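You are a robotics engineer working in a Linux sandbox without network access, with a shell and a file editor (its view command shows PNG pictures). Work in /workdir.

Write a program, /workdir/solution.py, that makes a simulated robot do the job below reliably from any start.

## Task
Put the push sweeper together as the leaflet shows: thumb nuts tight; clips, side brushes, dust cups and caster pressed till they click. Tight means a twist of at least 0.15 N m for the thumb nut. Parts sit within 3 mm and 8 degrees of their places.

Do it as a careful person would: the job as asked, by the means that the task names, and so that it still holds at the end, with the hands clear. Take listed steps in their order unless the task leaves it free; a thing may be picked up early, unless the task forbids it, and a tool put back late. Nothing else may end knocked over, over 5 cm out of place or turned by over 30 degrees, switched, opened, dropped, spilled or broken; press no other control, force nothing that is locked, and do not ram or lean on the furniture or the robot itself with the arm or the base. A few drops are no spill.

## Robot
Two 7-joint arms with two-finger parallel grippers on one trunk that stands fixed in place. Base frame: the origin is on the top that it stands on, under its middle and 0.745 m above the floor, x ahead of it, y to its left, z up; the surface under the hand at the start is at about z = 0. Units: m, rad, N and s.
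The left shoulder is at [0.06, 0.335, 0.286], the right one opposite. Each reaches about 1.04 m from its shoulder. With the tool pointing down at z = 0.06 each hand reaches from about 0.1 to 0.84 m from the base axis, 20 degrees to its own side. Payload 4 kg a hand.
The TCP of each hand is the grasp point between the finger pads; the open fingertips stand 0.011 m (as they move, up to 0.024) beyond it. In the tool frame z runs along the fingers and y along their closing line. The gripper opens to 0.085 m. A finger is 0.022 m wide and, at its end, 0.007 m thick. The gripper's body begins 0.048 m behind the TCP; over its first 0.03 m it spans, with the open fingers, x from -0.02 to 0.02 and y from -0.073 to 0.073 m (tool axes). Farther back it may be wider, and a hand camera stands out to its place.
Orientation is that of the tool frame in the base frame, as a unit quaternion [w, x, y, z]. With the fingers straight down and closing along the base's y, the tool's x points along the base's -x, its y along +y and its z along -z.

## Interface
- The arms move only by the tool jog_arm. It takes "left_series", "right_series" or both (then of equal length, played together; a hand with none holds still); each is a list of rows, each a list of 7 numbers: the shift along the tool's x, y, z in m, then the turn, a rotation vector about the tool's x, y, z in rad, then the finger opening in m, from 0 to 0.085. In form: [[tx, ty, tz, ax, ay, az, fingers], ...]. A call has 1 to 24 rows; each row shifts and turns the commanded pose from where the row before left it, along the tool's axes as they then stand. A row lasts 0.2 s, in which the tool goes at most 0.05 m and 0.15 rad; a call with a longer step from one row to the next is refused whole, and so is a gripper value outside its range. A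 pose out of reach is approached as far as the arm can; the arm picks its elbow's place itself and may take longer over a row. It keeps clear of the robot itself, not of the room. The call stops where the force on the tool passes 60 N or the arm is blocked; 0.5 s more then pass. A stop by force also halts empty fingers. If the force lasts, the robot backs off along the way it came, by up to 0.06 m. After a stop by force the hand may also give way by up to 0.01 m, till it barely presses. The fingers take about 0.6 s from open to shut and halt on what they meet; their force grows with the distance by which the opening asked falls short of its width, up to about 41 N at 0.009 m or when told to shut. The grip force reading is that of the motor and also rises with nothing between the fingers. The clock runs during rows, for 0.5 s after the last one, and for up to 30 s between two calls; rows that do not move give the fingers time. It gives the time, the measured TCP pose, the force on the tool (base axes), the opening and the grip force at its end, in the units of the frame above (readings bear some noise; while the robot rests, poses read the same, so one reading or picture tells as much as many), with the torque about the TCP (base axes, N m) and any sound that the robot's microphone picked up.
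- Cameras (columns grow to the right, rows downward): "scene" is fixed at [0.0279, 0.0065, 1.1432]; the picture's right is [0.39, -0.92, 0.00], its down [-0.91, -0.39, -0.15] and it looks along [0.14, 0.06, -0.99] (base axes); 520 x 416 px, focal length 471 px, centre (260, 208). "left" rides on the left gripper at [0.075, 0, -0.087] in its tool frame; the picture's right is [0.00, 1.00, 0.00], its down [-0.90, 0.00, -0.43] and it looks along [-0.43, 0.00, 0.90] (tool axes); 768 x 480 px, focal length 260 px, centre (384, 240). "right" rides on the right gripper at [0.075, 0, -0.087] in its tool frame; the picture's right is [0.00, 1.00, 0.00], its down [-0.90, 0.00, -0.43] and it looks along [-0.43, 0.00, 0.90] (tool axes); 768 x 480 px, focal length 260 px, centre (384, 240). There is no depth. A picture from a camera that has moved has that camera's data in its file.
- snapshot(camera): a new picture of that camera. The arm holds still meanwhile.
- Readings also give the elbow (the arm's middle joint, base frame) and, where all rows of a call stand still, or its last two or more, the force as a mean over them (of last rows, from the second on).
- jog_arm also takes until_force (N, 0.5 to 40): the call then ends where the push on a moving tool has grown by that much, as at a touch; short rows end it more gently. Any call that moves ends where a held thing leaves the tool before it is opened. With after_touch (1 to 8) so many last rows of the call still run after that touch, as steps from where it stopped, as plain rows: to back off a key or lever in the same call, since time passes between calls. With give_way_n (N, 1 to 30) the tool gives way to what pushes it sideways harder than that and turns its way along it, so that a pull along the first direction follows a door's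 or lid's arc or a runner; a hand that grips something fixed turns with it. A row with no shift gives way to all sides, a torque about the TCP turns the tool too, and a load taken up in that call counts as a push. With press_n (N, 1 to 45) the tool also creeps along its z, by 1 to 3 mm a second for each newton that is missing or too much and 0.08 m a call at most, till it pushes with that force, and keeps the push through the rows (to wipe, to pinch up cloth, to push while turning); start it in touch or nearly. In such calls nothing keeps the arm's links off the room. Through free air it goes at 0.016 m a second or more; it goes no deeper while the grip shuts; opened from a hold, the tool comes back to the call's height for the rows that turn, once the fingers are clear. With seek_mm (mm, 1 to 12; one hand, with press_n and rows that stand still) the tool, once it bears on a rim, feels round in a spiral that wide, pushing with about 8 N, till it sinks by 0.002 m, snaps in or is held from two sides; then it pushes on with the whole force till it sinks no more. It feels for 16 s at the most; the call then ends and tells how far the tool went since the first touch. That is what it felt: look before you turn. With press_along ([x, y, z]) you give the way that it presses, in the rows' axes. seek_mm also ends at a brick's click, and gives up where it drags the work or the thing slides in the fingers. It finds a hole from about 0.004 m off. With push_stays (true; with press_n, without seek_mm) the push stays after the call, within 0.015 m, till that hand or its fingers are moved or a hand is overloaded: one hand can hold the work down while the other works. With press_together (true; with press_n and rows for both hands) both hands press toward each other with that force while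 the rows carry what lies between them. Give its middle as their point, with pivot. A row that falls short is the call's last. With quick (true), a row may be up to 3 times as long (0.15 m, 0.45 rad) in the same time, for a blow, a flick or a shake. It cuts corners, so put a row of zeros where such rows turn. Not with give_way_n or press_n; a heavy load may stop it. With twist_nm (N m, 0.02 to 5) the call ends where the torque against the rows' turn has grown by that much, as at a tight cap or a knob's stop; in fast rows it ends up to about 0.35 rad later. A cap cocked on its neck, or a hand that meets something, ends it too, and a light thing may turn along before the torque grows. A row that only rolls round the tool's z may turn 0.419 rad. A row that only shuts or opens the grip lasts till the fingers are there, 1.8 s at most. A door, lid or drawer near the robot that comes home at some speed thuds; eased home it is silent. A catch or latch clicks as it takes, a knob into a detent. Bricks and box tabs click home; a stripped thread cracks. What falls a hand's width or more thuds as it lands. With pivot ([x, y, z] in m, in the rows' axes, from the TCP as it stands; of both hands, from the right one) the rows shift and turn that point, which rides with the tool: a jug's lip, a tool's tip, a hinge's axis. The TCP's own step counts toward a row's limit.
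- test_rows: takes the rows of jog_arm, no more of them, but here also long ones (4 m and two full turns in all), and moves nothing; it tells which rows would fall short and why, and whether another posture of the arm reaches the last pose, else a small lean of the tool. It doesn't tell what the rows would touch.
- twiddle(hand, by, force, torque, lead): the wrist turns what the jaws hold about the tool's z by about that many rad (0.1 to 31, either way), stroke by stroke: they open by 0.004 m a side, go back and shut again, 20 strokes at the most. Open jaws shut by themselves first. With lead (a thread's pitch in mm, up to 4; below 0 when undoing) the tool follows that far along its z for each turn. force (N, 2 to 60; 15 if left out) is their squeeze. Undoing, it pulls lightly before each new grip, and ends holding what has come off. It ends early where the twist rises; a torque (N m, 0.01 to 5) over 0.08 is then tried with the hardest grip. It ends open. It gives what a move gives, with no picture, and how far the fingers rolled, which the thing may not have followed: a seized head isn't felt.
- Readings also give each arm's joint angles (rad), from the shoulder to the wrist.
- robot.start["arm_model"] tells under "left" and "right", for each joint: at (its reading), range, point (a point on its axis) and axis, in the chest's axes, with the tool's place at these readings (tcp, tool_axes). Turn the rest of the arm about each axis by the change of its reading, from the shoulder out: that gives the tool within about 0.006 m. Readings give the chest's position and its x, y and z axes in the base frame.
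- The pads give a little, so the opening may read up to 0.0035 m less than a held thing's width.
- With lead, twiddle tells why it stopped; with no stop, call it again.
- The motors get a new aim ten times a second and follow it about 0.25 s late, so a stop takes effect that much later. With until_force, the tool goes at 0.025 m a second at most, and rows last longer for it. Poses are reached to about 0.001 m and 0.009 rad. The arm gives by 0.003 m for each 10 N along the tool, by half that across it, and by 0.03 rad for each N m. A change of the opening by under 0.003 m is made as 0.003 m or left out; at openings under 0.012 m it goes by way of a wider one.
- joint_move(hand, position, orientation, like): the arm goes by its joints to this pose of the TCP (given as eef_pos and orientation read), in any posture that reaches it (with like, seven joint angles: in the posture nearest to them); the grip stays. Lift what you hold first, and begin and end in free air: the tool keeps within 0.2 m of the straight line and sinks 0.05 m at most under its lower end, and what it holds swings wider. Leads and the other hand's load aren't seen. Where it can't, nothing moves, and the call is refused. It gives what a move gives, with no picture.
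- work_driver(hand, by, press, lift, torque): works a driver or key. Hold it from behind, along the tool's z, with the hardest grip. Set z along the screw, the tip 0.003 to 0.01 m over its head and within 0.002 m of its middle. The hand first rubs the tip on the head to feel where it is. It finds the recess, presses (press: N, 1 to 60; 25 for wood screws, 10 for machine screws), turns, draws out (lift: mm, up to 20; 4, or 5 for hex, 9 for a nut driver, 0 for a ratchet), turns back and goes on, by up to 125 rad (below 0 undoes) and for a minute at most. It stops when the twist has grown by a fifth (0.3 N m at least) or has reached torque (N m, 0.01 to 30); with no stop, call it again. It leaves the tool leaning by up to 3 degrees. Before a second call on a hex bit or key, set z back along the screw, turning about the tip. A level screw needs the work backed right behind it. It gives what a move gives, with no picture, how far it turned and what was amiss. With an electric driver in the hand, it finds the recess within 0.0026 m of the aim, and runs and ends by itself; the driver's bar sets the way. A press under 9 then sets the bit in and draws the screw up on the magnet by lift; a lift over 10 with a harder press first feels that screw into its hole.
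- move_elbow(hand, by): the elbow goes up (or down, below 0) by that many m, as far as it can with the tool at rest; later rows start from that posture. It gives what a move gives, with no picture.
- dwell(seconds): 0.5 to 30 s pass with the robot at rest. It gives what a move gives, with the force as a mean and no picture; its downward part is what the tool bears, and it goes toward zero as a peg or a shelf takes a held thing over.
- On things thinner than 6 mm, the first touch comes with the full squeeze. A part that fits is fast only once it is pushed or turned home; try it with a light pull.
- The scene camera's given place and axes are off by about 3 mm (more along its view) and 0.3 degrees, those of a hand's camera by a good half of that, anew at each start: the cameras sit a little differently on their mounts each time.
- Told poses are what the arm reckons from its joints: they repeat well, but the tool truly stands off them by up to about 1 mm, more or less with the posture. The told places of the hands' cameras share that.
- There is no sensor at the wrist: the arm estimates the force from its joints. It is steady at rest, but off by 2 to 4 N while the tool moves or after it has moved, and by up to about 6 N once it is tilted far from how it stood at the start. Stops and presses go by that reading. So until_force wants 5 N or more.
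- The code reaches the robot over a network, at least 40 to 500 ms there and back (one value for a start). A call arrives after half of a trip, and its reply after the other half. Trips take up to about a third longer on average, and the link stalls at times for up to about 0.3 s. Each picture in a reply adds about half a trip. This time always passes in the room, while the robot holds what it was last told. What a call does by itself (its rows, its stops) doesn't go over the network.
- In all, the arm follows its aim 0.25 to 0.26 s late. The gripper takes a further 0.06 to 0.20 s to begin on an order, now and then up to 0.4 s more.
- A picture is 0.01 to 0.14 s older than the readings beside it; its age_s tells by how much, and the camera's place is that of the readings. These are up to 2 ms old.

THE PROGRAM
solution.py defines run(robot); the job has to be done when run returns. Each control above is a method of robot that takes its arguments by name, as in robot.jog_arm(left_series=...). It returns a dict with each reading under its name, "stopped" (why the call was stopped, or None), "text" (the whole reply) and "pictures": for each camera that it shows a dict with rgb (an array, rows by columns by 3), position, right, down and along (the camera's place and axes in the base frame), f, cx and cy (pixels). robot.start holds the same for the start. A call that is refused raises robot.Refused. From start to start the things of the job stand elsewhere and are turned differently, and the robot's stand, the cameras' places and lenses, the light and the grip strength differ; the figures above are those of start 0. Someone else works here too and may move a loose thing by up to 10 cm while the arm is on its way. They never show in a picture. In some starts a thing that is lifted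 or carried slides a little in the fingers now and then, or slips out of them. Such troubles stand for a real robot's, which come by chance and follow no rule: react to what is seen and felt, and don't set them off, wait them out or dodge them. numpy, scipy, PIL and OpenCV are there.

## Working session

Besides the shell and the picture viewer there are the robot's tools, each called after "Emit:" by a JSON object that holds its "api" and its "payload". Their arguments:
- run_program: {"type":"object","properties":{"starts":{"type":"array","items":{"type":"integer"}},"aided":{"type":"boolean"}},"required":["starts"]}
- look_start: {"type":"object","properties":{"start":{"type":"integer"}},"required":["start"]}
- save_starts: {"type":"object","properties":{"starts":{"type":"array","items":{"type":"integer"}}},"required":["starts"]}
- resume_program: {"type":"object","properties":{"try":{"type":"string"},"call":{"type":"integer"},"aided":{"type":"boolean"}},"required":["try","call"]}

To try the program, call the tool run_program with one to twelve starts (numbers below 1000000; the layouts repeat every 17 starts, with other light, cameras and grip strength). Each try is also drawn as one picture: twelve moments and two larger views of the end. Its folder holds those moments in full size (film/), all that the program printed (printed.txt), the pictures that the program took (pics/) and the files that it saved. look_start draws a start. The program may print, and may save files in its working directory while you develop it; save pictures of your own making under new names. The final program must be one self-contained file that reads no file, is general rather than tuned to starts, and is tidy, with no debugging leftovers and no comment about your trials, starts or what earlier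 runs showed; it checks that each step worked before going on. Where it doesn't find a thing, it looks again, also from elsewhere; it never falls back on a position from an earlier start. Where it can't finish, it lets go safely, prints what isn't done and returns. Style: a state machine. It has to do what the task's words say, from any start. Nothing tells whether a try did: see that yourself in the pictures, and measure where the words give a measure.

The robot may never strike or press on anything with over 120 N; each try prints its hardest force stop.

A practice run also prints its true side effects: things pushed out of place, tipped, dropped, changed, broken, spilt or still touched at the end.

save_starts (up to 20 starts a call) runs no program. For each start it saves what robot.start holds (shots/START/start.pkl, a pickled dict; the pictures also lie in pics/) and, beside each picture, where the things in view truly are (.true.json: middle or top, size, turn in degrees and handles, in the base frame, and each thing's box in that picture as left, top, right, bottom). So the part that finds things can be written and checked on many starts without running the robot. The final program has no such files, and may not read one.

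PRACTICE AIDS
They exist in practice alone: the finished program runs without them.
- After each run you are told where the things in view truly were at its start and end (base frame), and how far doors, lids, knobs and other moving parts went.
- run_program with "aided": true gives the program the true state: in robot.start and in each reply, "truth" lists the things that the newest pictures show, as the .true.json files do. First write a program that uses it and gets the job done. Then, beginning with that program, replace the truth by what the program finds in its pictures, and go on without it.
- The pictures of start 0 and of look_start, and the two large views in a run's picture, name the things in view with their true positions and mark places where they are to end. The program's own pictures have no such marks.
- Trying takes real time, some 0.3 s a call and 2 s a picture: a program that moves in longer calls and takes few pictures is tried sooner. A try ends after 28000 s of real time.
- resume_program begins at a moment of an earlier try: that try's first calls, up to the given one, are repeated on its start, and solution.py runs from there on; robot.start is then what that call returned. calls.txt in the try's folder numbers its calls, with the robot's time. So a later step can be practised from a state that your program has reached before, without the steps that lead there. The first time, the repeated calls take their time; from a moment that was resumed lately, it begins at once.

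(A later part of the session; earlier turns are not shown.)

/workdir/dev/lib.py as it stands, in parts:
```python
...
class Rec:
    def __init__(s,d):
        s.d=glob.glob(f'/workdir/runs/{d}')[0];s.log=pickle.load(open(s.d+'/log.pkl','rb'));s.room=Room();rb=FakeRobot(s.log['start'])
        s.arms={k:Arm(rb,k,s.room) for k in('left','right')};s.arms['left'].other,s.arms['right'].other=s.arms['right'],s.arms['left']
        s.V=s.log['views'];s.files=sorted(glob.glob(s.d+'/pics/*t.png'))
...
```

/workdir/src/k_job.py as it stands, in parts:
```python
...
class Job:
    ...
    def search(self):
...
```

Emit:
{"api": "run_program", "payload": {"starts": [0,1,2,3,4]}}

```text
start 0: the program ran to its end; ended at 752 s after 265 calls; force stops 0; side effects: none; picture: runs/012_start0/film.png
truly, at the start (base frame, m): sweeper shell middle [0.304, 0.04, 0.023], turned -90.0 degrees; small gear middle [0.125, 0.071, 0.01], turned -119.0 degrees; middle gear middle [0.416, 0.458, 0.01], turned -157.0 degrees; large gear middle [0.341, 0.417, 0.019], turned -75.0 degrees; sweeper wheel middle [0.453, -0.277, 0.033], turned -88.0 degrees; small gear middle [0.233, -0.191, 0.01], turned -22.0 degrees; middle gear middle [0.286, -0.309, 0.01], turned 62.0 degrees; large gear middle [0.146, -0.079, 0.019], turned 55.0 degrees; sweeper wheel middle [0.454, -0.33, 0.033], turned -88.0 degrees; brush roller middle [0.45, -0.171, 0.033], turned -88.0 degrees; lint comb middle [0.196, 0.271, 0.019], turned -149.0 degrees; gear cover middle [0.452, 0.047, 0.013], turned -96.0 degrees; axle clip middle [0.156, 0.366, 0.008], turned 148.0 degrees; dust cup middle [0.454, 0.384, 0.017], turned -166.0 degrees; thumb nut middle [0.21, 0.35, 0.008], turned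 87.0 degrees; side brush middle [0.22, 0.547, 0.009], turned 124.0 degrees
truly, at the end (base frame, m): sweeper shell middle [0.307, 0.029, 0.023], turned -92.0 degrees; small gear middle [0.31, -0.062, 0.021], turned 73.0 degrees; middle gear middle [0.339, 0.104, 0.021], turned -105.0 degrees; large gear middle [0.372, 0.113, 0.03], turned -107.0 degrees; sweeper wheel middle [0.454, -0.277, 0.033], turned -89.0 degrees; small gear middle [0.317, 0.118, 0.021], turned 159.0 degrees; middle gear middle [0.333, -0.048, 0.021], turned 81.0 degrees; large gear middle [0.366, -0.06, 0.03], turned -68.0 degrees; sweeper wheel middle [0.454, -0.33, 0.033], turned -89.0 degrees; brush roller middle [0.445, -0.186, 0.043], turned -87.0 degrees; lint comb middle [0.323, 0.034, 0.031], turned 87.0 degrees; gear cover middle [0.452, 0.047, 0.013], turned -96.0 degrees; axle clip middle [0.156, 0.366, 0.008], turned 148.0 degrees; dust cup middle [0.454, 0.384, 0.017], turned -166.0 degrees; thumb nut middle [0.21, 0.35, 0.008], turned 87.0 degrees; side brush middle [0.22, 0.547, 0.009], turned 124.0 degrees
OOSE 671.5
[243] PLAN wheel right 0.38 [-0.019 -0.112  0.031] [ 0.456 -0.277  0.033] tilt 10
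[243] PICK 671.5
setback: the left arm finds no free way
[243] RECOVER 671.5
[245]   notice ['wheel0.42', 'caste0.43']
[245] CHOOSE 679.2
[245] PLAN wheel right 0.38 [-0.019 -0.112  0.031] [ 0.456 -0.277  0.033] tilt 10
[245] PICK 679.2
setback: the left arm finds no free way
[245] RECOVER 679.2
[247]   notice ['dust 0.37', 'caste0.40']
[247] CHOOSE 686.4
[247] PLAN wheel right 0.38 [-0.019 -0.112  0.031] [ 0.456 -0.277  0.033] tilt 10
[247] PICK 686.4
setback: the left arm finds no free way
[247] RECOVER 686.4
[249]   notice ['wheel0.43', 'caste0.36']
[249] CHOOSE 694.1
[249] PLAN wheel right 0.38 [-0.019 -0.112  0.031] [ 0.456 -0.277  0.033] tilt 10
[249] PICK 694.1
setback: the left arm finds no free way
[249] RECOVER 694.1
[251]   notice ['wheel0.41']
[251] CHOOSE 702.1
[251] PLAN wheel right 0.38 [-0.019 -0.112  0.031] [ 0.456 -0.277  0.033] tilt 10
[251] PICK 702.1
setback: the left arm finds no free way
[251] RECOVER 702.1
[253]   notice ['dust 0.37']
[253] CHOOSE 708.6
[253] PLAN wheel right 0.38 [-0.019 -0.112  0.031] [ 0.456 -0.277  0.033] tilt 10
[253] PICK 708.6
setback: the left arm finds no free way
[253] RECOVER 708.6
[255]   notice ['wheel0.43']
[255] CHOOSE 715.7
[255] PLAN wheel right 0.38 [-0.019 -0.112  0.031] [ 0.456 -0.277  0.033] tilt 10
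[255] PICK 715.7
setback: the left arm finds no free way
[255] RECOVER 715.7
[257]   notice ['wheel0.43', 'caste0.37']
[257] CHOOSE 723.0
[257] PLAN wheel right 0.38 [-0.019 -0.112  0.031] [ 0.456 -0.277  0.033] tilt 10
[257] PICK 723.0
setback: the left arm finds no free way
[257] RECOVER 723.0
[259]   notice ['wheel0.43', 'thumb0.36']
[259] CHOOSE 730.1
[259] PLAN wheel right 0.38 [-0.019 -0.112  0.031] [ 0.456 -0.277  0.033] tilt 10
[259] PICK 730.1
setback: the left arm finds no free way
[259] RECOVER 730.1
[261]   notice ['wheel0.43']
[261] CHOOSE 737.6
[261] PLAN wheel right 0.38 [-0.019 -0.112  0.031] [ 0.456 -0.277  0.033] tilt 10
[261] PICK 737.6
setback: the left arm finds no free way
[261] RECOVER 737.6
[263]   notice ['wheel0.42']
[263] CHOOSE 744.6
[263] PLAN wheel right 0.38 [-0.019 -0.112  0.031] [ 0.456 -0.277  0.033] tilt 10
[263] PICK 744.6
setback: the left arm finds no free way
[263] RECOVER 744.6
[265]   notice ['wheel0.43']
[265] CHOOSE 751.8
[265] PLAN wheel right 0.38 [-0.019 -0.112  0.031] [ 0.456 -0.277  0.033] tilt 10
[265] PICK 751.8
setback: the left arm finds no free way
cpu 250

start 1: the program ran to its end; ended at 1179 s after 455 calls; force stops 0; side effects: none; picture: runs/012_start1/film.png
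truly, at the start (base frame, m): sweeper shell middle [0.304, -0.167, 0.023], turned -88.0 degrees; small gear middle [0.451, 0.109, 0.01], turned 105.0 degrees; middle gear middle [0.304, 0.394, 0.01], turned -98.0 degrees; large gear middle [0.441, 0.336, 0.019], turned -122.0 degrees; sweeper wheel middle [0.456, -0.476, 0.033], turned -88.0 degrees; middle gear middle [0.562, -0.576, 0.01], turned -153.0 degrees; large gear middle [0.383, -0.663, 0.019], turned 64.0 degrees; sweeper wheel middle [0.456, -0.529, 0.033], turned -88.0 degrees; brush roller middle [0.453, -0.37, 0.033], turned -88.0 degrees; lint comb middle [0.436, 0.01, 0.019], turned 178.0 degrees; gear cover middle [0.451, -0.152, 0.013], turned -91.0 degrees; axle clip middle [0.339, 0.248, 0.008], turned 56.0 degrees; dust cup middle [0.256, 0.094, 0.017], turned 39.0 degrees; side brush middle [0.141, 0.219, 0.009], turned 101.0 degrees; axle clip middle [0.294, -0.344, 0.008], turned -161.0 degrees; dust cup middle [0.112, -0.212, 0.017], turned -34.0 degrees
truly, at the end (base frame, m): sweeper shell middle [0.305, -0.169, 0.023], turned -91.0 degrees; small gear middle [0.451, 0.109, 0.01], turned 105.0 degrees; middle gear middle [0.332, -0.245, 0.021], turned 147.0 degrees; large gear middle [0.367, -0.083, 0.03], turned -77.0 degrees; sweeper wheel middle [0.287, -0.056, 0.031], turned 89.0 degrees; small gear middle [0.312, -0.079, 0.021], turned 76.0 degrees; middle gear middle [0.334, -0.093, 0.021], turned -91.0 degrees; sweeper wheel middle [0.456, -0.529, 0.033], turned -88.0 degrees; brush roller middle [0.286, -0.168, 0.031], turned 89.0 degrees; lint comb middle [0.321, -0.167, 0.03], turned -91.0 degrees; gear cover middle [0.366, -0.17, 0.035], turned 89.0 degrees; axle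 clip middle [0.287, -0.09, 0.037], turned -91.0 degrees; dust cup middle [0.257, 0.095, 0.017], turned 39.0 degrees; thumb nut middle [0.182, 0.031, 0.008], turned 160.0 degrees; side brush middle [0.365, -0.079, 0.056], turned 36.0 degrees; axle clip middle [0.294, -0.344, 0.008], turned -161.0 degrees
N side brush right 0.36 [0.061 0.087 0.039] [0.151 0.216 0.008] tilt 0
[407] PICK 1078.1
[411]   notice ['side 0.85', 'thumb0.47']
[411]   seen 0.85 [ 0.16 -0.13 -0.  ] [-0.  0. -0.]
[413]   close 0.77 [-0.12 -0.13 -0.98] [-0. -0. -0.]
[414]   down None [-0.14 -1.43 -2.46] [0.7 0.2 0.1] [-0.4  2.   4.3]
[415]   width 30.4 34.0 [-0.9  2.   6.4]
setback: the side brush is not in the fingers
[415] RECOVER 1099.0
[419]   notice ['side 0.91', 'dust 0.60', 'thumb0.52', 'thumb0.50', 'thumb0.44']
[419] CHOOSE 1105.2
[419] PLAN side brush right 0.36 [0.061 0.087 0.039] [0.15  0.212 0.008] tilt 0
[419] PICK 1105.2
[423]   notice ['side 0.87', 'dust 0.61']
[423]   seen 0.87 [ 0.07 -0.91 -0.  ] [ 0. -0.  0.]
[425]   close 0.8 [-0.01  0.21 -0.92] [-0. -0. -0.]
[426]   down None [ 0.51 -1.61 -2.41] [ 0.4  0.2 -0. ] [-0.5  2.3  2.8]
[427]   width 30.4 33.5 [-1.1  3.9  4.2]
setback: the side brush is not in the fingers
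[427] RECOVER 1124.1
[431]   notice ['side 0.91', 'dust 0.51', 'thumb0.55']
[431] CHOOSE 1130.1
[431] PLAN side brush right 0.36 [0.061 0.087 0.039] [0.151 0.209 0.008] tilt 0
[431] PICK 1130.1
[435]   notice ['side 0.87', 'dust 0.54']
[435]   seen 0.87 [ 0.31 -0.82 -0.  ] [0. 0. 0.]
[437]   close 0.8 [-0.01  0.24 -0.98] [ 0. -0.  0.]
[438]   down stopped in row 11 (right hand): the force on the tool changed by as much as was asked; the commanded pose now lies on the row's line, as far along as the tool got [ 0.4  -0.98 -7.17] [ 0.  -0.2 -0.2] [-1.1 -0.4  0.7]
[439]   width 27.599999999999998 33.3 [-0.9  0.1 -0.2]
[440]   load 0.29 [0.17 0.   0.3 ] [-0.1  0.5 -0.1] 27.6
[441] ALIGN 1151.8
[443]   load 0.22 [ 0.34 -0.01  0.38] [-0.   2.9  0.1] 27.6
[443]   shell 0.48 [ 2.58 -0.7   1.58] [ 0.3 -0.2 -0.4]
[445]   load 0.28 [-0.11  0.03  0.63] [ 0.1 -0.8 -0.4] 27.6
[445]   shell 0.51 [0.55 0.31 0.6 ] [-0.4 -0.   0.2]
[446] INSERT 1157.6
[447]   down at [0.04 0.89 5.57] F [0.7 0.6 0.1] ["stopped in row 11 (right hand): the force on the tool changed by as much as was asked; the commanded pose now lies on the row's line, as far along as the tool got"]
[448]   press at [ 2.24 -0.67  0.36] F [-2.  -2.7 18.6] []
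[449] CHECK 1165.8
[453]   shell 0.5 [ 0.3  -0.03 -0.06] [ 0.2 -0.  -0.2]
[453]   placed 0.3 [-0.19  0.33 -1.38] [ 1.4 -0.8 -0.9]
[453] CHOOSE 1171.5
setback: no grasp on the caster can be reached
[453] RECOVER 1171.5
[453] CHOOSE 1171.5
setback: no grasp on the dust cup can be reached
[453] RECOVER 1171.5
[453] CHOOSE 1171.5
[453] CLEAR_HANDS 1171.5
cpu 214

start 2: the program ran to its end; ended at 1252 s after 426 calls; force stops 0; side effects: none; picture: runs/012_start2/film.png
truly, at the start (base frame, m): sweeper shell middle [0.304, 0.146, 0.023], turned -90.0 degrees; small gear middle [0.223, 0.365, 0.01], turned 45.0 degrees; middle gear middle [0.091, 0.426, 0.01], turned 21.0 degrees; large gear middle [0.385, 0.355, 0.019], turned -36.0 degrees; sweeper wheel middle [0.451, -0.195, 0.033], turned -90.0 degrees; small gear middle [0.526, -0.184, 0.01], turned -30.0 degrees; middle gear middle [0.28, -0.225, 0.01], turned -85.0 degrees; sweeper wheel middle [0.449, -0.248, 0.033], turned -90.0 degrees; brush roller middle [0.451, -0.089, 0.033], turned -90.0 degrees; lint comb middle [0.071, 0.509, 0.019], turned -5.0 degrees; gear cover middle [0.45, 0.143, 0.013], turned -89.0 degrees; axle clip middle [0.449, 0.351, 0.008], turned 79.0 degrees; dust cup middle [0.288, 0.543, 0.017], turned 169.0 degrees; thumb nut middle [0.514, 0.413, 0.008], turned 85.0 degrees; side brush middle [0.481, 0.572, 0.009], turned -2.0 degrees; axle clip middle [0.145, 0.208, 0.008], turned 73.0 degrees
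truly, at the end (base frame, m): sweeper shell middle [0.308, 0.148, 0.023], turned -96.0 degrees; small gear middle [0.223, 0.365, 0.01], turned 45.0 degrees; middle gear middle [0.091, 0.426, 0.01], turned 21.0 degrees; large gear middle [0.378, 0.227, 0.03], turned 152.0 degrees; sweeper wheel middle [0.275, 0.038, 0.031], turned -96.0 degrees; small gear middle [0.303, 0.058, 0.021], turned -159.0 degrees; middle gear middle [0.327, 0.069, 0.021], turned -109.0 degrees; large gear middle [0.358, 0.055, 0.03], turned -155.0 degrees; sweeper wheel middle [0.449, -0.247, 0.033], turned -90.0 degrees; brush roller middle [0.288, 0.15, 0.031], turned -96.0 degrees; lint comb middle [0.322, 0.14, 0.031], turned -96.0 degrees; gear cover middle [0.368, 0.141, 0.035], turned 83.0 degrees; axle clip middle [0.279, 0.066, 0.037], turned -97.0 degrees; dust cup middle [0.232, 0.091, 0.021], turned -96.0 degrees; thumb nut middle [0.371, 0.168, 0.047], turned -58.0 degrees; side brush middle [0.353, 0.048, 0.048], turned 144.0 degrees
.2
[380]   shell 0.58 [ 0.01 -0.06 -0.28] [-0.1  0.1 -0. ]
[380]   placed 0.83 [ 0.06 -0.08  1.11] [-0.5 -0.6  0.3]
[380] CHOOSE 1145.4
setback: no grasp on the caster can be reached
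[380] RECOVER 1145.4
[380] CHOOSE 1145.4
[380] PLAN dust cup left 0.53 [-0.069 -0.064  0.004] [0.288 0.543 0.017] tilt 0
[380] PICK 1145.4
[383]   notice ['dust 0.85', 'small0.85']
[383]   seen 0.85 [-0.82  0.39  0.  ] [-0.  0. -0.]
[385]   close 0.77 [-0.09  0.27  0.67] [ 0.  -0.   0.5]
[386]   down None [ 0.42 -0.46 -0.84] [ 0.1 -0.1 -0.1] [ 0.4 -1.1  3.1]
[387]   width 39.9 34.8 [ 0.3 -1.2  3.2]
[388]   load 0.75 [ 0.33 -0.39 -0.4 ] [-1.1  0.6 -0.5] 39.9
[389] ALIGN 1166.3
[391]   load 0.67 [-1.29 -0.28  0.64] [-0.3 -1.8  0.2] 39.9
[391]   shell 0.84 [-0.81 -0.9   0.26] [ 0.1  0.5 -0. ]
[393]   load 0.76 [ 0.72  0.27 -0.63] [ 0.6  1.4 -0. ] 39.9
[393]   shell 0.0 [0. 0. 0.] [0. 0. 0.]
[394] INSERT 1180.5
[395]   down at [-0.04  0.19  7.56] F [-1.2 -0.8  1.3] ["stopped in row 16 (left hand): the force on the tool changed by as much as was asked; the commanded pose now lies on the row's line, as far along as the tool got"]
[396]   press at [ 0.38  0.05 -0.24] F [-3.3  0.9 20.6] ['heard: snap']
[397] CHECK 1189.9
[401]   shell 0.84 [ 1.02  0.09 -0.18] [-0.1  0.   0.2]
[401]   placed 0.92 [ 0.08 -0.56 -0.5 ] [0.2 0.1 0.2]
[401] CHOOSE 1195.7
[401] PLAN dust cup right 0.74 [-0.069  0.064  0.004] [ 0.296 -0.138  0.017] tilt 0
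[401] PICK 1195.7
[406]   notice ['dust 0.82', 'wheel0.54']
[406]   seen 0.82 [-0.17 -0.13  0.  ] [-0.  -0.  -0.3]
[408]   close 0.87 [ 0.16 -0.27 -0.7 ] [ 0.  -0.   0.1]
[409]   down None [ 0.1   0.18 -0.01] [-0.   0.1  0.4] [-1.2  0.6  0.9]
[410]   width 39.9 34.6 [-1.1  0.6  1.1]
[411]   load 0.87 [ 0.19  0.02 -0.17] [-0.3 -0.  -0. ] 39.9
[412] ALIGN 1223.5
[414]   load 0.83 [ 0.64  0.01 -0.62] [ 0.1  0.4 -0. ] 39.9
[414]   shell 0.78 [ 0.09  0.59 -1.07] [ 0.3  0.1 -0.1]
[416]   load 0.85 [-0.37 -0.07  0.22] [ 0. -0.  0.] 39.9
[416]   shell 0.78 [ 0.3  -0.18  0.16] [-0.1  0.   0. ]
[417] INSERT 1230.8
[418]   down at [-0.02  0.28  1.34] F [0.2 0.2 1. ] ["stopped in row 22 (right hand): the force on the tool changed by as much as was asked; the commanded pose now lies on the row's line, as far along as the tool got"]
[419]   press at [-0.14  0.47  0.84] F [-0.8 -2.8 15. ] []
[420] CHECK 1240.0
[424]   shell 0.8 [ 0.96  0.23 -0.42] [ 0.1 -0.1 -0.3]
[424]   placed 0.98 [-0.41  0.04  1.01] [ 0.2 -0.1 -0. ]
[424] CHOOSE 1246.3
[424] CLEAR_HANDS 1246.3
cpu 153

start 3: the program ran to its end; ended at 1320 s after 603 calls; force stops 0; side effects: sw brush0 is still touched; picture: runs/012_start3/film.png
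truly, at the start (base frame, m): sweeper shell middle [0.296, -0.054, 0.023], turned -92.0 degrees; small gear middle [0.343, 0.298, 0.01], turned -5.0 degrees; middle gear middle [0.315, 0.178, 0.01], turned 144.0 degrees; large gear middle [0.237, 0.14, 0.019], turned 124.0 degrees; sweeper wheel middle [0.451, -0.395, 0.033], turned -90.0 degrees; middle gear middle [0.121, -0.214, 0.01], turned -117.0 degrees; large gear middle [0.098, -0.141, 0.019], turned -124.0 degrees; sweeper wheel middle [0.449, -0.448, 0.033], turned -90.0 degrees; brush roller middle [0.451, -0.289, 0.033], turned -90.0 degrees; lint comb middle [0.477, 0.343, 0.019], turned 35.0 degrees; gear cover middle [0.45, -0.05, 0.013], turned -90.0 degrees; axle clip middle [0.176, 0.349, 0.008], turned -164.0 degrees; dust cup middle [0.19, 0.265, 0.017], turned 83.0 degrees; thumb nut middle [0.139, 0.052, 0.008], turned 110.0 degrees; side brush middle [0.421, 0.156, 0.009], turned -91.0 degrees; axle clip middle [0.573, -0.45, 0.008], turned 85.0 degrees
truly, at the end (base frame, m): sweeper shell middle [0.305, -0.077, 0.023], turned -92.0 degrees; small gear middle [0.314, 0.013, 0.021], turned -1.0 degrees; middle gear middle [0.336, -0.002, 0.021], turned 126.0 degrees; large gear middle [0.372, -0.139, 0.023], turned -139.0 degrees; sweeper wheel middle [0.29, 0.036, 0.031], turned 89.0 degrees; small gear middle [0.308, -0.167, 0.021], turned 111.0 degrees; large gear middle [0.369, 0.008, 0.03], turned 38.0 degrees; sweeper wheel middle [0.282, -0.187, 0.031], turned -91.0 degrees; brush roller middle [0.286, -0.076, 0.031], turned 88.0 degrees; lint comb middle [0.321, -0.077, 0.023], turned 88.0 degrees; gear cover middle [0.34, -0.09, 0.04], turned 90.0 degrees; axle clip middle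 [0.176, 0.349, 0.008], turned -164.0 degrees; dust cup middle [0.19, 0.265, 0.017], turned 83.0 degrees; thumb nut middle [0.35, -0.106, 0.052], turned -101.0 degrees; side brush middle [0.427, 0.102, 0.015], turned -98.0 degrees; axle clip middle [0.283, -0.161, 0.037], turned 88.0 degrees
47]   down None [-0.28 -0.4  -1.93] [-0.1  0.1 -0.2] [-0.4 -0.9  3. ]
[548]   width 30.5 30.0 [-2.5  0.5  3.5]
setback: the side brush is not in the fingers
[548] RECOVER 1230.9
[552]   notice ['side 0.94', 'caste0.57']
[552] CHOOSE 1236.7
[552] PLAN side brush left 0.3 [0.061 0.087 0.039] [0.417 0.119 0.008] tilt 0
[552] PICK 1236.7
[555]   notice ['side 0.89']
[555]   seen 0.89 [ 0.22  0.24 -0.  ] [0. 0. 0.]
[557]   close 0.83 [0.3  0.15 0.51] [-0.  0. -0.]
[558]   down None [ 0.2  -0.31 -1.38] [-0.1 -0.4  0.3] [-0.6 -2.4  0. ]
[559]   width 30.5 30.1 [ 0.1 -1.   4.1]
setback: the side brush is not in the fingers
[559] RECOVER 1248.5
[563]   notice ['side 0.94', 'caste0.53']
[563] CHOOSE 1253.7
[563] PLAN side brush left 0.3 [0.061 0.087 0.039] [0.417 0.116 0.008] tilt 0
[563] PICK 1253.7
[566]   notice ['side 0.91']
[566]   seen 0.91 [ 0.17  0.03 -0.  ] [0. 0. 0.]
[568]   close 0.83 [0.24 0.31 0.31] [-0.  0. -0.]
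[569]   down None [-0.77  0.07 -1.58] [-0.1 -0.4  0. ] [2.1 0.1 1.9]
[570]   width 30.5 29.2 [-0.4  1.8  6.2]
setback: the side brush is not in the fingers
[570] RECOVER 1265.3
[574]   notice ['side 0.93', 'caste0.50']
[574] CHOOSE 1271.5
[574] PLAN side brush left 0.3 [0.061 0.087 0.039] [0.417 0.114 0.008] tilt 0
[574] PICK 1271.5
[577]   notice ['side 0.90']
[577]   seen 0.9 [ 0.34  0.27 -0.  ] [-0.  0. -0.]
[579]   close 0.83 [0.2  0.24 0.37] [0.  0.  0.1]
[580]   down None [-0.64  0.24 -1.42] [-0.3 -0.   0. ] [ 0.8 -1.   3.9]
[581]   width 30.5 30.2 [-0.8  0.9  5.1]
setback: the side brush is not in the fingers
[581] RECOVER 1284.0
[585]   notice ['side 0.94', 'caste0.53']
[585] CHOOSE 1290.2
[585] PLAN side brush left 0.3 [0.061 0.087 0.039] [0.417 0.112 0.008] tilt 0
[585] PICK 1290.2
[588]   notice ['side 0.92']
[588]   seen 0.92 [-0.1   0.32  0.  ] [-0.  0. -0.]
[590]   close 0.83 [ 0.35 -0.03  0.33] [-0.  0. -0.]
[591]   down None [-0.82 -0.14 -1.45] [-0.1 -0.  -0.3] [-0.1  1.   5.6]
[592]   width 30.5 29.6 [-1.1  1.7  6.1]
setback: the side brush is not in the fingers
[592] RECOVER 1301.7
[596]   notice ['side 0.95', 'caste0.51']
[596] CHOOSE 1307.9
[596] PLAN side brush left 0.31 [0.061 0.087 0.039] [0.417 0.11  0.008] tilt 0
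[596] PICK 1307.9
[599]   notice ['side 0.90']
[599]   seen 0.9 [ 0.19  0.14 -0.  ] [-0.  0. -0.]
[601]   close 0.83 [0.09 0.4  0.3 ] [0. 0. 0.]
[602]   down None [-1.15  0.15 -1.78] [ 0.  -0.  -0.1] [ 0.1 -0.5  4.2]
[603]   width 30.5 29.9 [-2.4  2.5  3.8]
setback: the side brush is not in the fingers
cpu 265

start 4: the program ran to its end; ended at 583 s after 196 calls; force stops 0; side effects: none; picture: runs/012_start4/film.png
truly, at the start (base frame, m): sweeper shell middle [0.268, -0.048, 0.023], turned -87.0 degrees; small gear middle [0.327, 0.344, 0.01], turned 80.0 degrees; middle gear middle [0.416, 0.303, 0.01], turned 125.0 degrees; large gear middle [0.162, 0.418, 0.019], turned -177.0 degrees; sweeper wheel middle [0.451, -0.395, 0.033], turned -90.0 degrees; small gear middle [0.334, -0.247, 0.01], turned -58.0 degrees; middle gear middle [0.129, -0.241, 0.01], turned -180.0 degrees; sweeper wheel middle [0.449, -0.448, 0.033], turned -90.0 degrees; brush roller middle [0.451, -0.289, 0.033], turned -90.0 degrees; lint comb middle [0.316, 0.226, 0.019], turned 23.0 degrees; gear cover middle [0.46, -0.071, 0.013], turned -94.0 degrees; axle clip middle [0.433, 0.245, 0.008], turned -162.0 degrees; dust cup middle [0.339, 0.144, 0.017], turned -15.0 degrees; thumb nut middle [0.26, 0.169, 0.008], turned -156.0 degrees; side brush middle [0.455, 0.124, 0.009], turned 12.0 degrees; axle clip middle [0.163, -0.337, 0.008], turned 133.0 degrees
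truly, at the end (base frame, m): sweeper shell middle [0.268, -0.049, 0.023], turned -86.0 degrees; small gear middle [0.267, 0.041, 0.021], turned -31.0 degrees; middle gear middle [0.29, 0.029, 0.021], turned 171.0 degrees; large gear middle [0.162, 0.418, 0.019], turned -177.0 degrees; sweeper wheel middle [0.451, -0.395, 0.033], turned -90.0 degrees; small gear middle [0.28, -0.139, 0.021], turned 6.0 degrees; middle gear middle [0.302, -0.123, 0.021], turned -131.0 degrees; large gear middle [0.046, -0.463, 0.019], turned -178.0 degrees; sweeper wheel middle [0.449, -0.448, 0.033], turned -90.0 degrees; brush roller middle [0.451, -0.289, 0.033], turned -90.0 degrees; lint comb middle [0.316, 0.226, 0.019], turned 23.0 degrees; gear cover middle [0.46, -0.071, 0.013], turned -94.0 degrees; axle clip middle [0.433, 0.245, 0.008], turned -162.0 degrees; dust cup middle [0.339, 0.144, 0.017], turned -15.0 degrees; thumb nut middle [0.26, 0.169, 0.008], turned -156.0 degrees; side brush middle [0.455, 0.124, 0.009], turned 12.0 degrees
11] [0.16  0.418 0.019] tilt 20
[165] PICK 493.0
setback: the right arm finds no free way
[166] RECOVER 498.2
[168]   notice ['thumb0.94', 'rolle0.87', 'clip0.39']
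[168] CHOOSE 501.4
[168] PLAN large gear right 1.87 [ 0.061 -0.087  0.011] [0.16  0.418 0.019] tilt 20
[168] PICK 501.4
setback: the right arm finds no free way
[169] RECOVER 506.6
[171]   notice ['thumb0.95', 'rolle0.87', 'clip0.38']
[171] CHOOSE 509.7
[171] PLAN large gear right 1.87 [ 0.061 -0.087  0.011] [0.16  0.418 0.019] tilt 20
[171] PICK 509.7
setback: the right arm finds no free way
[172] RECOVER 514.2
[174]   notice ['thumb0.94', 'rolle0.87', 'clip0.38', 'caste0.40']
[174] CHOOSE 517.6
[174] PLAN large gear right 1.87 [ 0.061 -0.087  0.011] [0.16  0.418 0.019] tilt 20
[174] PICK 517.6
setback: the right arm finds no free way
[175] RECOVER 522.2
[177]   notice ['thumb0.95', 'rolle0.87', 'clip0.39']
[177] CHOOSE 525.5
[177] PLAN large gear right 1.87 [ 0.061 -0.087  0.011] [0.16  0.418 0.019] tilt 20
[177] PICK 525.5
setback: the right arm finds no free way
[178] RECOVER 530.8
[180]   notice ['thumb0.94', 'rolle0.87', 'clip0.39']
[180] CHOOSE 534.2
[180] PLAN large gear right 1.87 [ 0.061 -0.087  0.011] [0.16  0.418 0.019] tilt 20
[180] PICK 534.2
setback: the right arm finds no free way
[181] RECOVER 539.4
[183]   notice ['thumb0.94', 'rolle0.87', 'clip0.39', 'caste0.44']
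[183] CHOOSE 542.6
[183] PLAN large gear right 1.87 [ 0.061 -0.087  0.011] [0.16  0.418 0.019] tilt 20
[183] PICK 542.6
setback: the right arm finds no free way
[184] RECOVER 547.7
[186]   notice ['thumb0.95', 'rolle0.87', 'clip0.39', 'caste0.42']
[186] CHOOSE 550.9
[186] PLAN large gear right 1.87 [ 0.061 -0.087  0.011] [0.16  0.418 0.019] tilt 20
[186] PICK 550.9
setback: the right arm finds no free way
[187] RECOVER 556.2
[189]   notice ['thumb0.95', 'rolle0.87', 'clip0.39']
[189] CHOOSE 559.6
[189] PLAN large gear right 1.87 [ 0.061 -0.087  0.011] [0.16  0.418 0.019] tilt 20
[189] PICK 559.6
setback: the right arm finds no free way
[190] RECOVER 565.1
[192]   notice ['thumb0.94', 'rolle0.87', 'clip0.38']
[192] CHOOSE 568.3
[192] PLAN large gear right 1.87 [ 0.061 -0.087  0.011] [0.16  0.418 0.019] tilt 20
[192] PICK 568.3
setback: the right arm finds no free way
[193] RECOVER 573.7
[195]   notice ['thumb0.95', 'rolle0.87', 'clip0.40', 'caste0.43']
[195] CHOOSE 577.0
[195] PLAN large gear right 1.87 [ 0.061 -0.087  0.011] [0.16  0.418 0.019] tilt 20
[195] PICK 577.0
setback: the right arm finds no free way
cpu 238
```

```bash
cd /workdir && cat > dev/show.py <<'E'
import sys,re,glob,os
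# show.py runglob [regex] [-from N] [-to N]
a=sys.argv[1:];pat=a[1] if len(a)>1 else '.';lo,hi=(int(a[2]),int(a[3])) if len(a)>3 else (0,9999)
for d in sorted(glob.glob('/workdir/runs/'+a[0])):
    f=d+'/log.txt' if os.path.exists(d+'/log.txt') else d+'/printed.txt';print('##',d.split('/')[-1]);last=None;n=0
    for l in open(f):
        l=re.sub(r'np.float\d+','',l.rstrip());m=re.match(r'\[(\d+)\]',l);n=int(m.group(1)) if m else n
        l=re.sub(r'stopped in row (\d+) \(\w+ hand\): the force on the tool changed by as much as was asked; the commanded pose now lies on the row.s line, as far along as the tool got',r'TOUCH\1',l)
        l=re.sub(r' +',' ',l).replace('[ ','[').replace(' ]',']').replace('; the commanded pose is now the measured one','')
        if lo<=n<=hi and re.search(pat,l) and l!=last: print(l[:330]);last=l
E
python dev/show.py '012_start[12]' 'PLAN|setback| at |width|placed'
```

```text
## 012_start1
setback: the right arm finds no free way
[7] PLAN small gear right 2.76 staged [0.116 -0.457 0.01] tilt 30
[15] width 13.899999999999999 34.1 [0.2 0.9 1.]
[25] PLAN small gear right 0.39 [0.006 0.09 0.011] [0.18 0.009 0.01] tilt 0
[32] width 13.7 34.5 [0.5 0.5 0.3]
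[40] down at [0.34 -0.37 -1.] F [0.4 0.8 0.7] []
[45] placed 0.73 [0.09 -0.08 0.08] [-0.1 0.2 1.8]
setback: no grasp on the small gear can be reached
[47] PLAN middle gear right 0.63 [0.028 0.076 0.011] [0.557 -0.577 0.01] tilt 0
[54] width 13.7 33.8 [-0.4 0.2 0.8]
[63] down at [-0.31 0.31 15.32] F [0.2 -0.5 -0.4] ["TOUCH9"]
[65] seek at [-0.28 0.14 -1.88] F [-0.4 0.1 -0.1] ['the right tool went since the first touch: [0.0, 0.0003, -0.0164]', 'stopped in row 1 (right hand): it sank and bears again, or is held from two sides']
[70] placed 0.7 [0.15 0.22 0.34] [0.3 0.3 -4.5]
[70] PLAN middle gear left 0.85 [0.028 -0.076 0.011] [0.305 0.386 0.01] tilt 10
[79] width 13.2 33.5 [-0.2 1.1 0.6]
[88] down at [-0.32 -0.24 15.94] F [-0.2 -0.4 0.3] ["TOUCH8"]
[90] seek at [0.99 -0.65 0.84] F [-1.2 1.4 1.3] ['the left tool went since the first touch: [0.0006, 0.0002, -0.0155]', 'stopped in row 1 (left hand): it sank and bears again, or is held from two sides']
[95] placed 0.72 [0.18 0.3 0.36] [0.3 0.6 1.3]
[95] PLAN large gear right 0.36 [0.061 -0.087 0.011] [0.387 -0.664 0.019] tilt 0
[104] width 10.0 33.9 [-0.3 -0.3 1.]
[112] down at [0.32 0.31 16.04] F [-0.1 -0.3 0.9] ["TOUCH6"]
[114] seek at [-4.13 0.65 -0.74] F [-0.5 -1. 0.4] ['the right tool went since the first touch: [-0.0044, -0.0001, -0.0168]', 'stopped in row 1 (right hand): it sank and bears again, or is held from two sides']
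[119] placed 0.43 [0.33 0.58 1.81] [0.2 -2.3 -0.7]
[119] PLAN large gear left 0.46 [0.061 0.087 0.011] [0.441 0.329 0.019] tilt 0
[127] width 10.0 33.3 [0.2 0.5 1.]
[135] down at [0.64 -0.95 2.19] F [0.4 0.8 1.2] ["TOUCH22"]
[140] placed 0.58 [0.04 -0.01 -0.53] [0.6 -0.3 3.6]
[140] PLAN comb right 0.31 [0.016 0. 0.004] [0.434 0.007 0.018] tilt 0
[150] width 10.3 33.4 [0.5 0.7 -1.1]
[158] down at [0.22 0.47 16.44] F [0. 0.5 -0.1] ["TOUCH6"]
[160] seek at [-1.47 0.82 13.44] F [0.6 -2.6 7.1] ['the right tool went since the first touch: [-0.0019, 0.0007, -0.0027]']
[165] placed 0.35 [0.51 -0.31 1.05] [-1. -0.1 -0.1]
[165] PLAN roller right 1.56 [-0.019 0. 0.031] [0.447 -0.375 0.033] tilt 10
[172] width 42.8 33.8 [0.7 0.1 -0.8]
[181] down at [-0.16 -0.96 15.78] F [-1.1 0.5 0.5] ["TOUCH4"]
[183] seek at [0.44 -2.73 -3.42] F [0. 1.1 -0.3] ['the right tool went since the first touch: [0.0004, -0.002, -0.0189]', 'stopped in row 1 (right hand): it sank and bears again, or is held from two sides']
[188] placed 0.69 [0.24 0.09 0.97] [0.5 -0.1 0.5]
[188] PLAN wheel right 0.31 [-0.019 0.112 0.031] [0.454 -0.475 0.033] tilt 0
[191] PLAN wheel right 0.33 [-0.019 0.112 0.031] [0.455 -0.476 0.033] tilt 0
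[198] width 14.399999999999999 33.5 [-0.1 1.4 0.]
[206] down at [-1.08 -0.18 1.18] F [-0.4 0.7 -0.4] ["TOUCH24"]
[211] placed 0.59 [0.07 0.18 -0.91] [-0.4 -0. 1.]
[211] PLAN wheel right 0.72 [-0.019 -0.112 0.031] [0.455 -0.531 0.033] tilt 0
[214] PLAN wheel right 0.75 [-0.019 -0.112 0.031] [0.46 -0.527 0.026] tilt 0
[217] PLAN wheel right 0.73 [-0.019 -0.112 0.031] [0.456 -0.53 0.033] tilt 0
[220] PLAN wheel right 0.75 [-0.019 -0.112 0.031] [0.455 -0.528 0.033] tilt 0
[230] PLAN wheel right 0.76 [-0.019 -0.112 0.031] [0.453 -0.525 0.033] tilt 0
[235] PLAN wheel right 0.74 [-0.019 -0.112 0.031] [0.457 -0.526 0.033] tilt 0
[240] PLAN clip left 0.48 [-0.019 0.086 0.026] [0.341 0.249 0.008] tilt 0
[248] width 26.8 33.4 [-0.3 1.4 1.8]
[256] down at [0.39 -0.08 3.41] F [-0.9 1. 1.8] ["TOUCH16"]
[257] press at [0.57 -0.59 3.31] F [-3.5 6.8 24.9] []
[262] placed 0.58 [0.02 -0.08 1.89] [-0.3 -0.1 -0.]
setback: no grasp on the clip can be reached
[262] PLAN cover right 0.81 [0.061 0. 0.032] [0.453 -0.147 0.013] tilt 10
[271] width 46.0 34.1 [-0.1 0.5 -1.]
[280] down at [0.31 0.59 15.46] F [-0.4 0.8 1.1] ["TOUCH9"]
[282] seek at [-2.3 -1.63 -1.35] F [-0.1 -0.4 0.4] ['the right tool went since the first touch: [-0.0026, -0.0025, -0.0172]', 'stopped in row 1 (right hand): it sank and bears again, or is held from two sides']
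[287] placed 0.65 [-1.36 -0.11 0.37] [-1.7 0.6 0.3]
[287] PLAN thumb nut right 0.27 [0.061 -0.027 0.037] [0.281 -0.529 0.008] tilt 0
[294] width 24.400000000000002 33.5 [0.4 1.4 0.1]
[302] down at [0.49 0.05 9.32] F [0.1 0.4 0.4] ["TOUCH7"]
[304] twiddle at [-1.48 0.92 8.32] F [-0.7 0.9 -0.2] ['fingers rolled: 16.406', 'strokes: 6']
[306] twiddle at [-2.02 -0.06 6.32] F [-0.1 1. -0.5] ['fingers rolled: 12.566', 'strokes: 5']
[311] placed 0.71 [-0.06 0.02 0.83] [0.5 -0.1 0.4]
[311] PLAN thumb nut left 3.57 staged [0.093 -0.054 0.008] tilt 45
[320] width 24.799999999999997 33.3 [1.1 1.1 2.2]
[331] PLAN thumb nut right 0.25 [0.061 0.027 0.037] [0.18 0.029 0.008] tilt 0
setback: no grasp on the thumb nut can be reached
[336] PLAN side brush right 0.33 [0.061 -0.087 0.039] [0.32 -0.432 0.008] tilt 10
[343] width 30.0 33.7 [1.6 4.3 8.7]
[351] down at [0.37 0.6 9.21] F [-0.8 0.2 0.6] ["TOUCH6"]
[353] seek at [4.99 1.16 1.73] F [-1.5 1.1 1.2] ['the right tool went since the first touch: [0.0043, 0.0005, -0.0073]', 'stopped in row 1 (right hand): it sank and bears again, or is held from two sides']
[354] press at [4.29 0.95 1.23] F [0.3 1.5 21.7] []
[359] placed 0.27 [0.03 -0.19 1.5] [-0.3 1.1 0.7]
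[359] PLAN side brush right 0.37 [0.061 0.087 0.039] [0.153 0.224 0.008] tilt 0
[367] width 30.4 33.5 [-0.5 1.6 4.2]
setback: the side brush is not in the fingers
[371] PLAN side brush right 0.37 [0.061 0.087 0.039] [0.151 0.225 0.008] tilt 0
[379] width 30.4 33.7 [0.1 2.6 5.3]
setback: the side brush is not in the fingers
[383] PLAN side brush right 0.37 [0.061 0.087 0.039] [0.15 0.222 0.008] tilt 0
[391] width 30.4 34.0 [-0.6 2.2 5.4]
setback: the side brush is not in the fingers
[395] PLAN side brush right 0.36 [0.061 0.087 0.039] [0.151 0.219 0.008] tilt 0
[403] width 30.4 33.9 [-1.3 1.9 5.1]
setback: the side brush is not in the fingers
[407] PLAN side brush right 0.36 [0.061 0.087 0.039] [0.151 0.216 0.008] tilt 0
[415] width 30.4 34.0 [-0.9 2. 6.4]
setback: the side brush is not in the fingers
[419] PLAN side brush right 0.36 [0.061 0.087 0.039] [0.15 0.212 0.008] tilt 0
[427] width 30.4 33.5 [-1.1 3.9 4.2]
setback: the side brush is not in the fingers
[431] PLAN side brush right 0.36 [0.061 0.087 0.039] [0.151 0.209 0.008] tilt 0
[439] width 27.599999999999998 33.3 [-0.9 0.1 -0.2]
[447] down at [0.04 0.89 5.57] F [0.7 0.6 0.1] ["TOUCH11"]
[448] press at [2.24 -0.67 0.36] F [-2. -2.7 18.6] []
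[453] placed 0.3 [-0.19 0.33 -1.38] [1.4 -0.8 -0.9]
setback: no grasp on the caster can be reached
setback: no grasp on the dust cup can be reached
## 012_start2
setback: the left arm finds no free way
[6] PLAN small gear right 0.76 [0.006 -0.09 0.011] [0.529 -0.186 0.01] tilt 0
[14] width 13.6 34.9 [-1.2 0.3 2.]
[23] down at [0.25 0.26 15.62] F [-0.8 -0.4 -0.4] ["TOUCH8"]
[25] seek at [-2.24 -1.08 0.12] F [2.2 -4.3 7.4] ['the right tool went since the first touch: [-0.0029, -0.0014, -0.0002]']
[30] placed 0.84 [0.06 0.24 0.62] [-0.3 0.1 -4.3]
setback: no grasp on the small gear can be reached
[34] PLAN middle gear right 0.67 [0.028 -0.076 0.011] [0.281 -0.224 0.01] tilt 10
[41] width 13.899999999999999 34.5 [0.1 0.2 2.7]
[49] down at [0.15 -0.31 0.55] F [-1. -0.5 4.7] []
[54] placed 0.84 [0.09 0. 0.16] [0. 0.5 -0.5]
[57] PLAN large gear left 0.24 [0.061 0.087 0.011] [0.385 0.354 0.019] tilt 0
[66] width 10.0 34.3 [0.3 -1. 1.]
[74] down at [0.48 0.33 0.24] F [-2.1 -2.8 3.5] []
[79] placed 0.84 [0.06 0.01 0.56] [-0.6 -0.3 -0.8]
[79] PLAN large gear left 0.52 [0.061 -0.087 0.011] [0.141 -0.017 0.019] tilt 10
[86] width 10.0 35.1 [-0.9 -1.9 2.6]
[94] down at [-0.15 0.3 1.12] F [-0.8 -3.2 1.5] ["TOUCH21"]
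[99] placed 0.8 [0.03 -0.27 0.14] [-0.3 0.7 0.1]
[101] PLAN comb left 3.42 staged [0.069 0.509 0.019] tilt 45
[104] PLAN comb left 3.33 staged [0.09 0.509 0.019] tilt 45
[111] width 10.399999999999999 34.7 [0.8 -2.6 3.6]
[120] PLAN comb left 0.21 [0.016 0. 0.004] [0.422 0.472 0.019] tilt 0
[127] width 10.399999999999999 34.6 [0.8 -2.1 1.7]
[135] down at [0.82 -0.14 16.06] F [-0.5 -0.3 0.4] ["TOUCH6"]
[137] seek at [0.45 -5.04 11.66] F [1.1 -3.8 7.7] ['the left tool went since the first touch: [-0.0004, -0.0044, -0.0041]']
[142] placed 0.71 [-0.64 0.39 -1.31] [1.5 -1. 1.2]
[142] PLAN roller right 2.54 [-0.019 0. 0.031] [0.454 -0.091 0.033] tilt 31
[151] width 43.2 35.0 [-1.6 0.8 -2.3]
[159] down at [-0.53 -0.66 6.82] F [-0.5 0.6 -1.] ["TOUCH10"]
[161] seek at [-1.84 0.11 2.21] F [1.7 1.9 4.3] ['the right tool went since the first touch: [-0.0011, 0.0001, -0.0027]']
[166] placed 0.69 [0.09 0.02 0.41] [0.1 0. 0.1]
[166] PLAN wheel right 0.47 [-0.019 -0.112 0.031] [0.449 -0.246 0.033] tilt 10
[169] PLAN wheel right 0.39 [-0.019 -0.112 0.031] [0.451 -0.194 0.033] tilt 0
[176] width 13.899999999999999 34.8 [0.3 -0.5 -0.1]
[184] down at [-0.99 0.45 0.29] F [0.1 1. 1.] ["TOUCH24"]
[189] placed 0.65 [0.05 0.14 0.34] [-0.2 0. 0.1]
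[189] PLAN wheel right 0.64 [-0.019 0.112 0.031] [0.45 -0.248 0.033] tilt 10
setback: no grasp on the wheel can be reached
[193] PLAN clip left 0.36 [-0.019 -0.086 0.026] [0.451 0.35 0.008] tilt 0
[201] width 0.0 25.7 [-1. -2.1 3.2]
setback: the clip is not in the fingers
[205] PLAN clip left 0.35 [-0.019 -0.086 0.026] [0.417 0.4 0.008] tilt 0
[212] width 26.9 34.6 [-0.3 1.1 1.9]
[220] down at [0.73 0.02 4.31] F [-1.3 -0.8 2.2] ["TOUCH14"]
[221] press at [0.72 0.22 3.11] F [-2.1 1.8 29.6] ['heard: snap']
[226] placed 0.32 [0.1 0.01 2.44] [-0.1 0.3 8.3]
[226] PLAN clip right 1.12 [-0.019 0.086 0.026] [0.143 0.206 0.008] tilt 0
[235] width 26.9 35.0 [0.3 1.5 0.2]
[243] down at [-0.08 0.67 4.74] F [-1. 0.1 2.2] ["TOUCH15"]
[244] press at [0.01 0.97 3.34] F [-2.4 -6.4 20.8] ['heard: snap']
[249] placed 0.81 [-0.05 0.03 4.49] [0.9 -0. -0.5]
[249] PLAN cover left 0.96 [0.061 0. 0.032] [0.453 0.143 0.013] tilt 10
[258] width 46.1 34.9 [-2.3 -0.8 2.5]
[267] down at [1.25 -0.3 0.44] F [0.1 -0.9 1.2] ["TOUCH23"]
[272] placed 0.95 [-0.9 -0.2 0.08] [0.1 0.2 0.1]
[272] PLAN thumb nut left 0.31 [0.061 0.027 0.037] [0.516 0.413 0.008] tilt 0
[279] width 24.799999999999997 35.1 [0.3 -2.4 2.6]
[287] down at [0.19 -0.59 8.14] F [-0.5 -1.4 2.6] ["TOUCH7"]
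[289] twiddle at [0.92 2.52 6.33] F [-0.7 -1.6 1.9] ['fingers rolled: 14.312', 'strokes: 6']
[291] twiddle at [1.39 3.83 4.43] F [1.3 -2. 1.7] ['fingers rolled: 12.566', 'strokes: 5']
[296] placed 0.71 [0.04 0.04 2.31] [0.1 0.3 0.3]
[296] PLAN thumb nut right 0.38 [0.061 -0.027 0.037] [0.379 -0.171 0.008] tilt 0
[304] width 24.0 34.9 [0.2 0.5 0.8]
[312] down at [0.28 0.18 6.21] F [-0.8 -1. 0.9] ["TOUCH10"]
[314] twiddle at [-0.45 -0.49 3.51] F [-0.8 -1.2 0.6] ['fingers rolled: 17.628', 'strokes: 6']
[316] twiddle at [1.11 1.15 2.41] F [-0.9 -1.3 0.5] ['fingers rolled: 12.566', 'strokes: 5']
[321] placed 0.72 [0.05 0.01 1.33] [-0.1 -0.5 0.1]
[321] PLAN side brush left 0.41 [0.061 0.087 0.039] [0.184 -0.189 0.008] tilt 0
[330] width 30.4 34.8 [-0.5 -1. 4.5]
setback: the side brush is not in the fingers
[334] PLAN side brush left 0.4 [0.061 0.087 0.039] [0.179 -0.188 0.008] tilt 0
[344] width 27.2 35.3 [-0.9 -2.1 3.6]
[352] down at [0.35 0.26 7.15] F [-0.3 -1.9 2.9] ["TOUCH10"]
[353] press at [0.89 0.71 0.35] F [-0.6 0.9 19.8] []
[358] placed 0.43 [0.2 -0.05 0.76] [-1.4 0. -0.8]
[358] PLAN side brush left 0.48 [0.061 -0.087 0.039] [0.484 0.572 0.008] tilt 0
[365] width 28.099999999999998 34.7 [0.2 -2. 2.9]
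[374] down at [0.05 -0.08 0.97] F [-0.8 -2. 2.8] ["TOUCH16"]
[375] press at [1.36 -1.04 0.46] F [-3.7 1. 22.9] []
[380] placed 0.83 [0.06 -0.08 1.11] [-0.5 -0.6 0.3]
setback: no grasp on the caster can be reached
[380] PLAN dust cup left 0.53 [-0.069 -0.064 0.004] [0.288 0.543 0.017] tilt 0
[387] width 39.9 34.8 [0.3 -1.2 3.2]
[395] down at [-0.04 0.19 7.56] F [-1.2 -0.8 1.3] ["TOUCH16"]
[396] press at [0.38 0.05 -0.24] F [-3.3 0.9 20.6] ['heard: snap']
[401] placed 0.92 [0.08 -0.56 -0.5] [0.2 0.1 0.2]
[401] PLAN dust cup right 0.74 [-0.069 0.064 0.004] [0.296 -0.138 0.017] tilt 0
[410] width 39.9 34.6 [-1.1 0.6 1.1]
[418] down at [-0.02 0.28 1.34] F [0.2 0.2 1.] ["TOUCH22"]
[419] press at [-0.14 0.47 0.84] F [-0.8 -2.8 15.] []
[424] placed 0.98 [-0.41 0.04 1.01] [0.2 -0.1 -0.]
```

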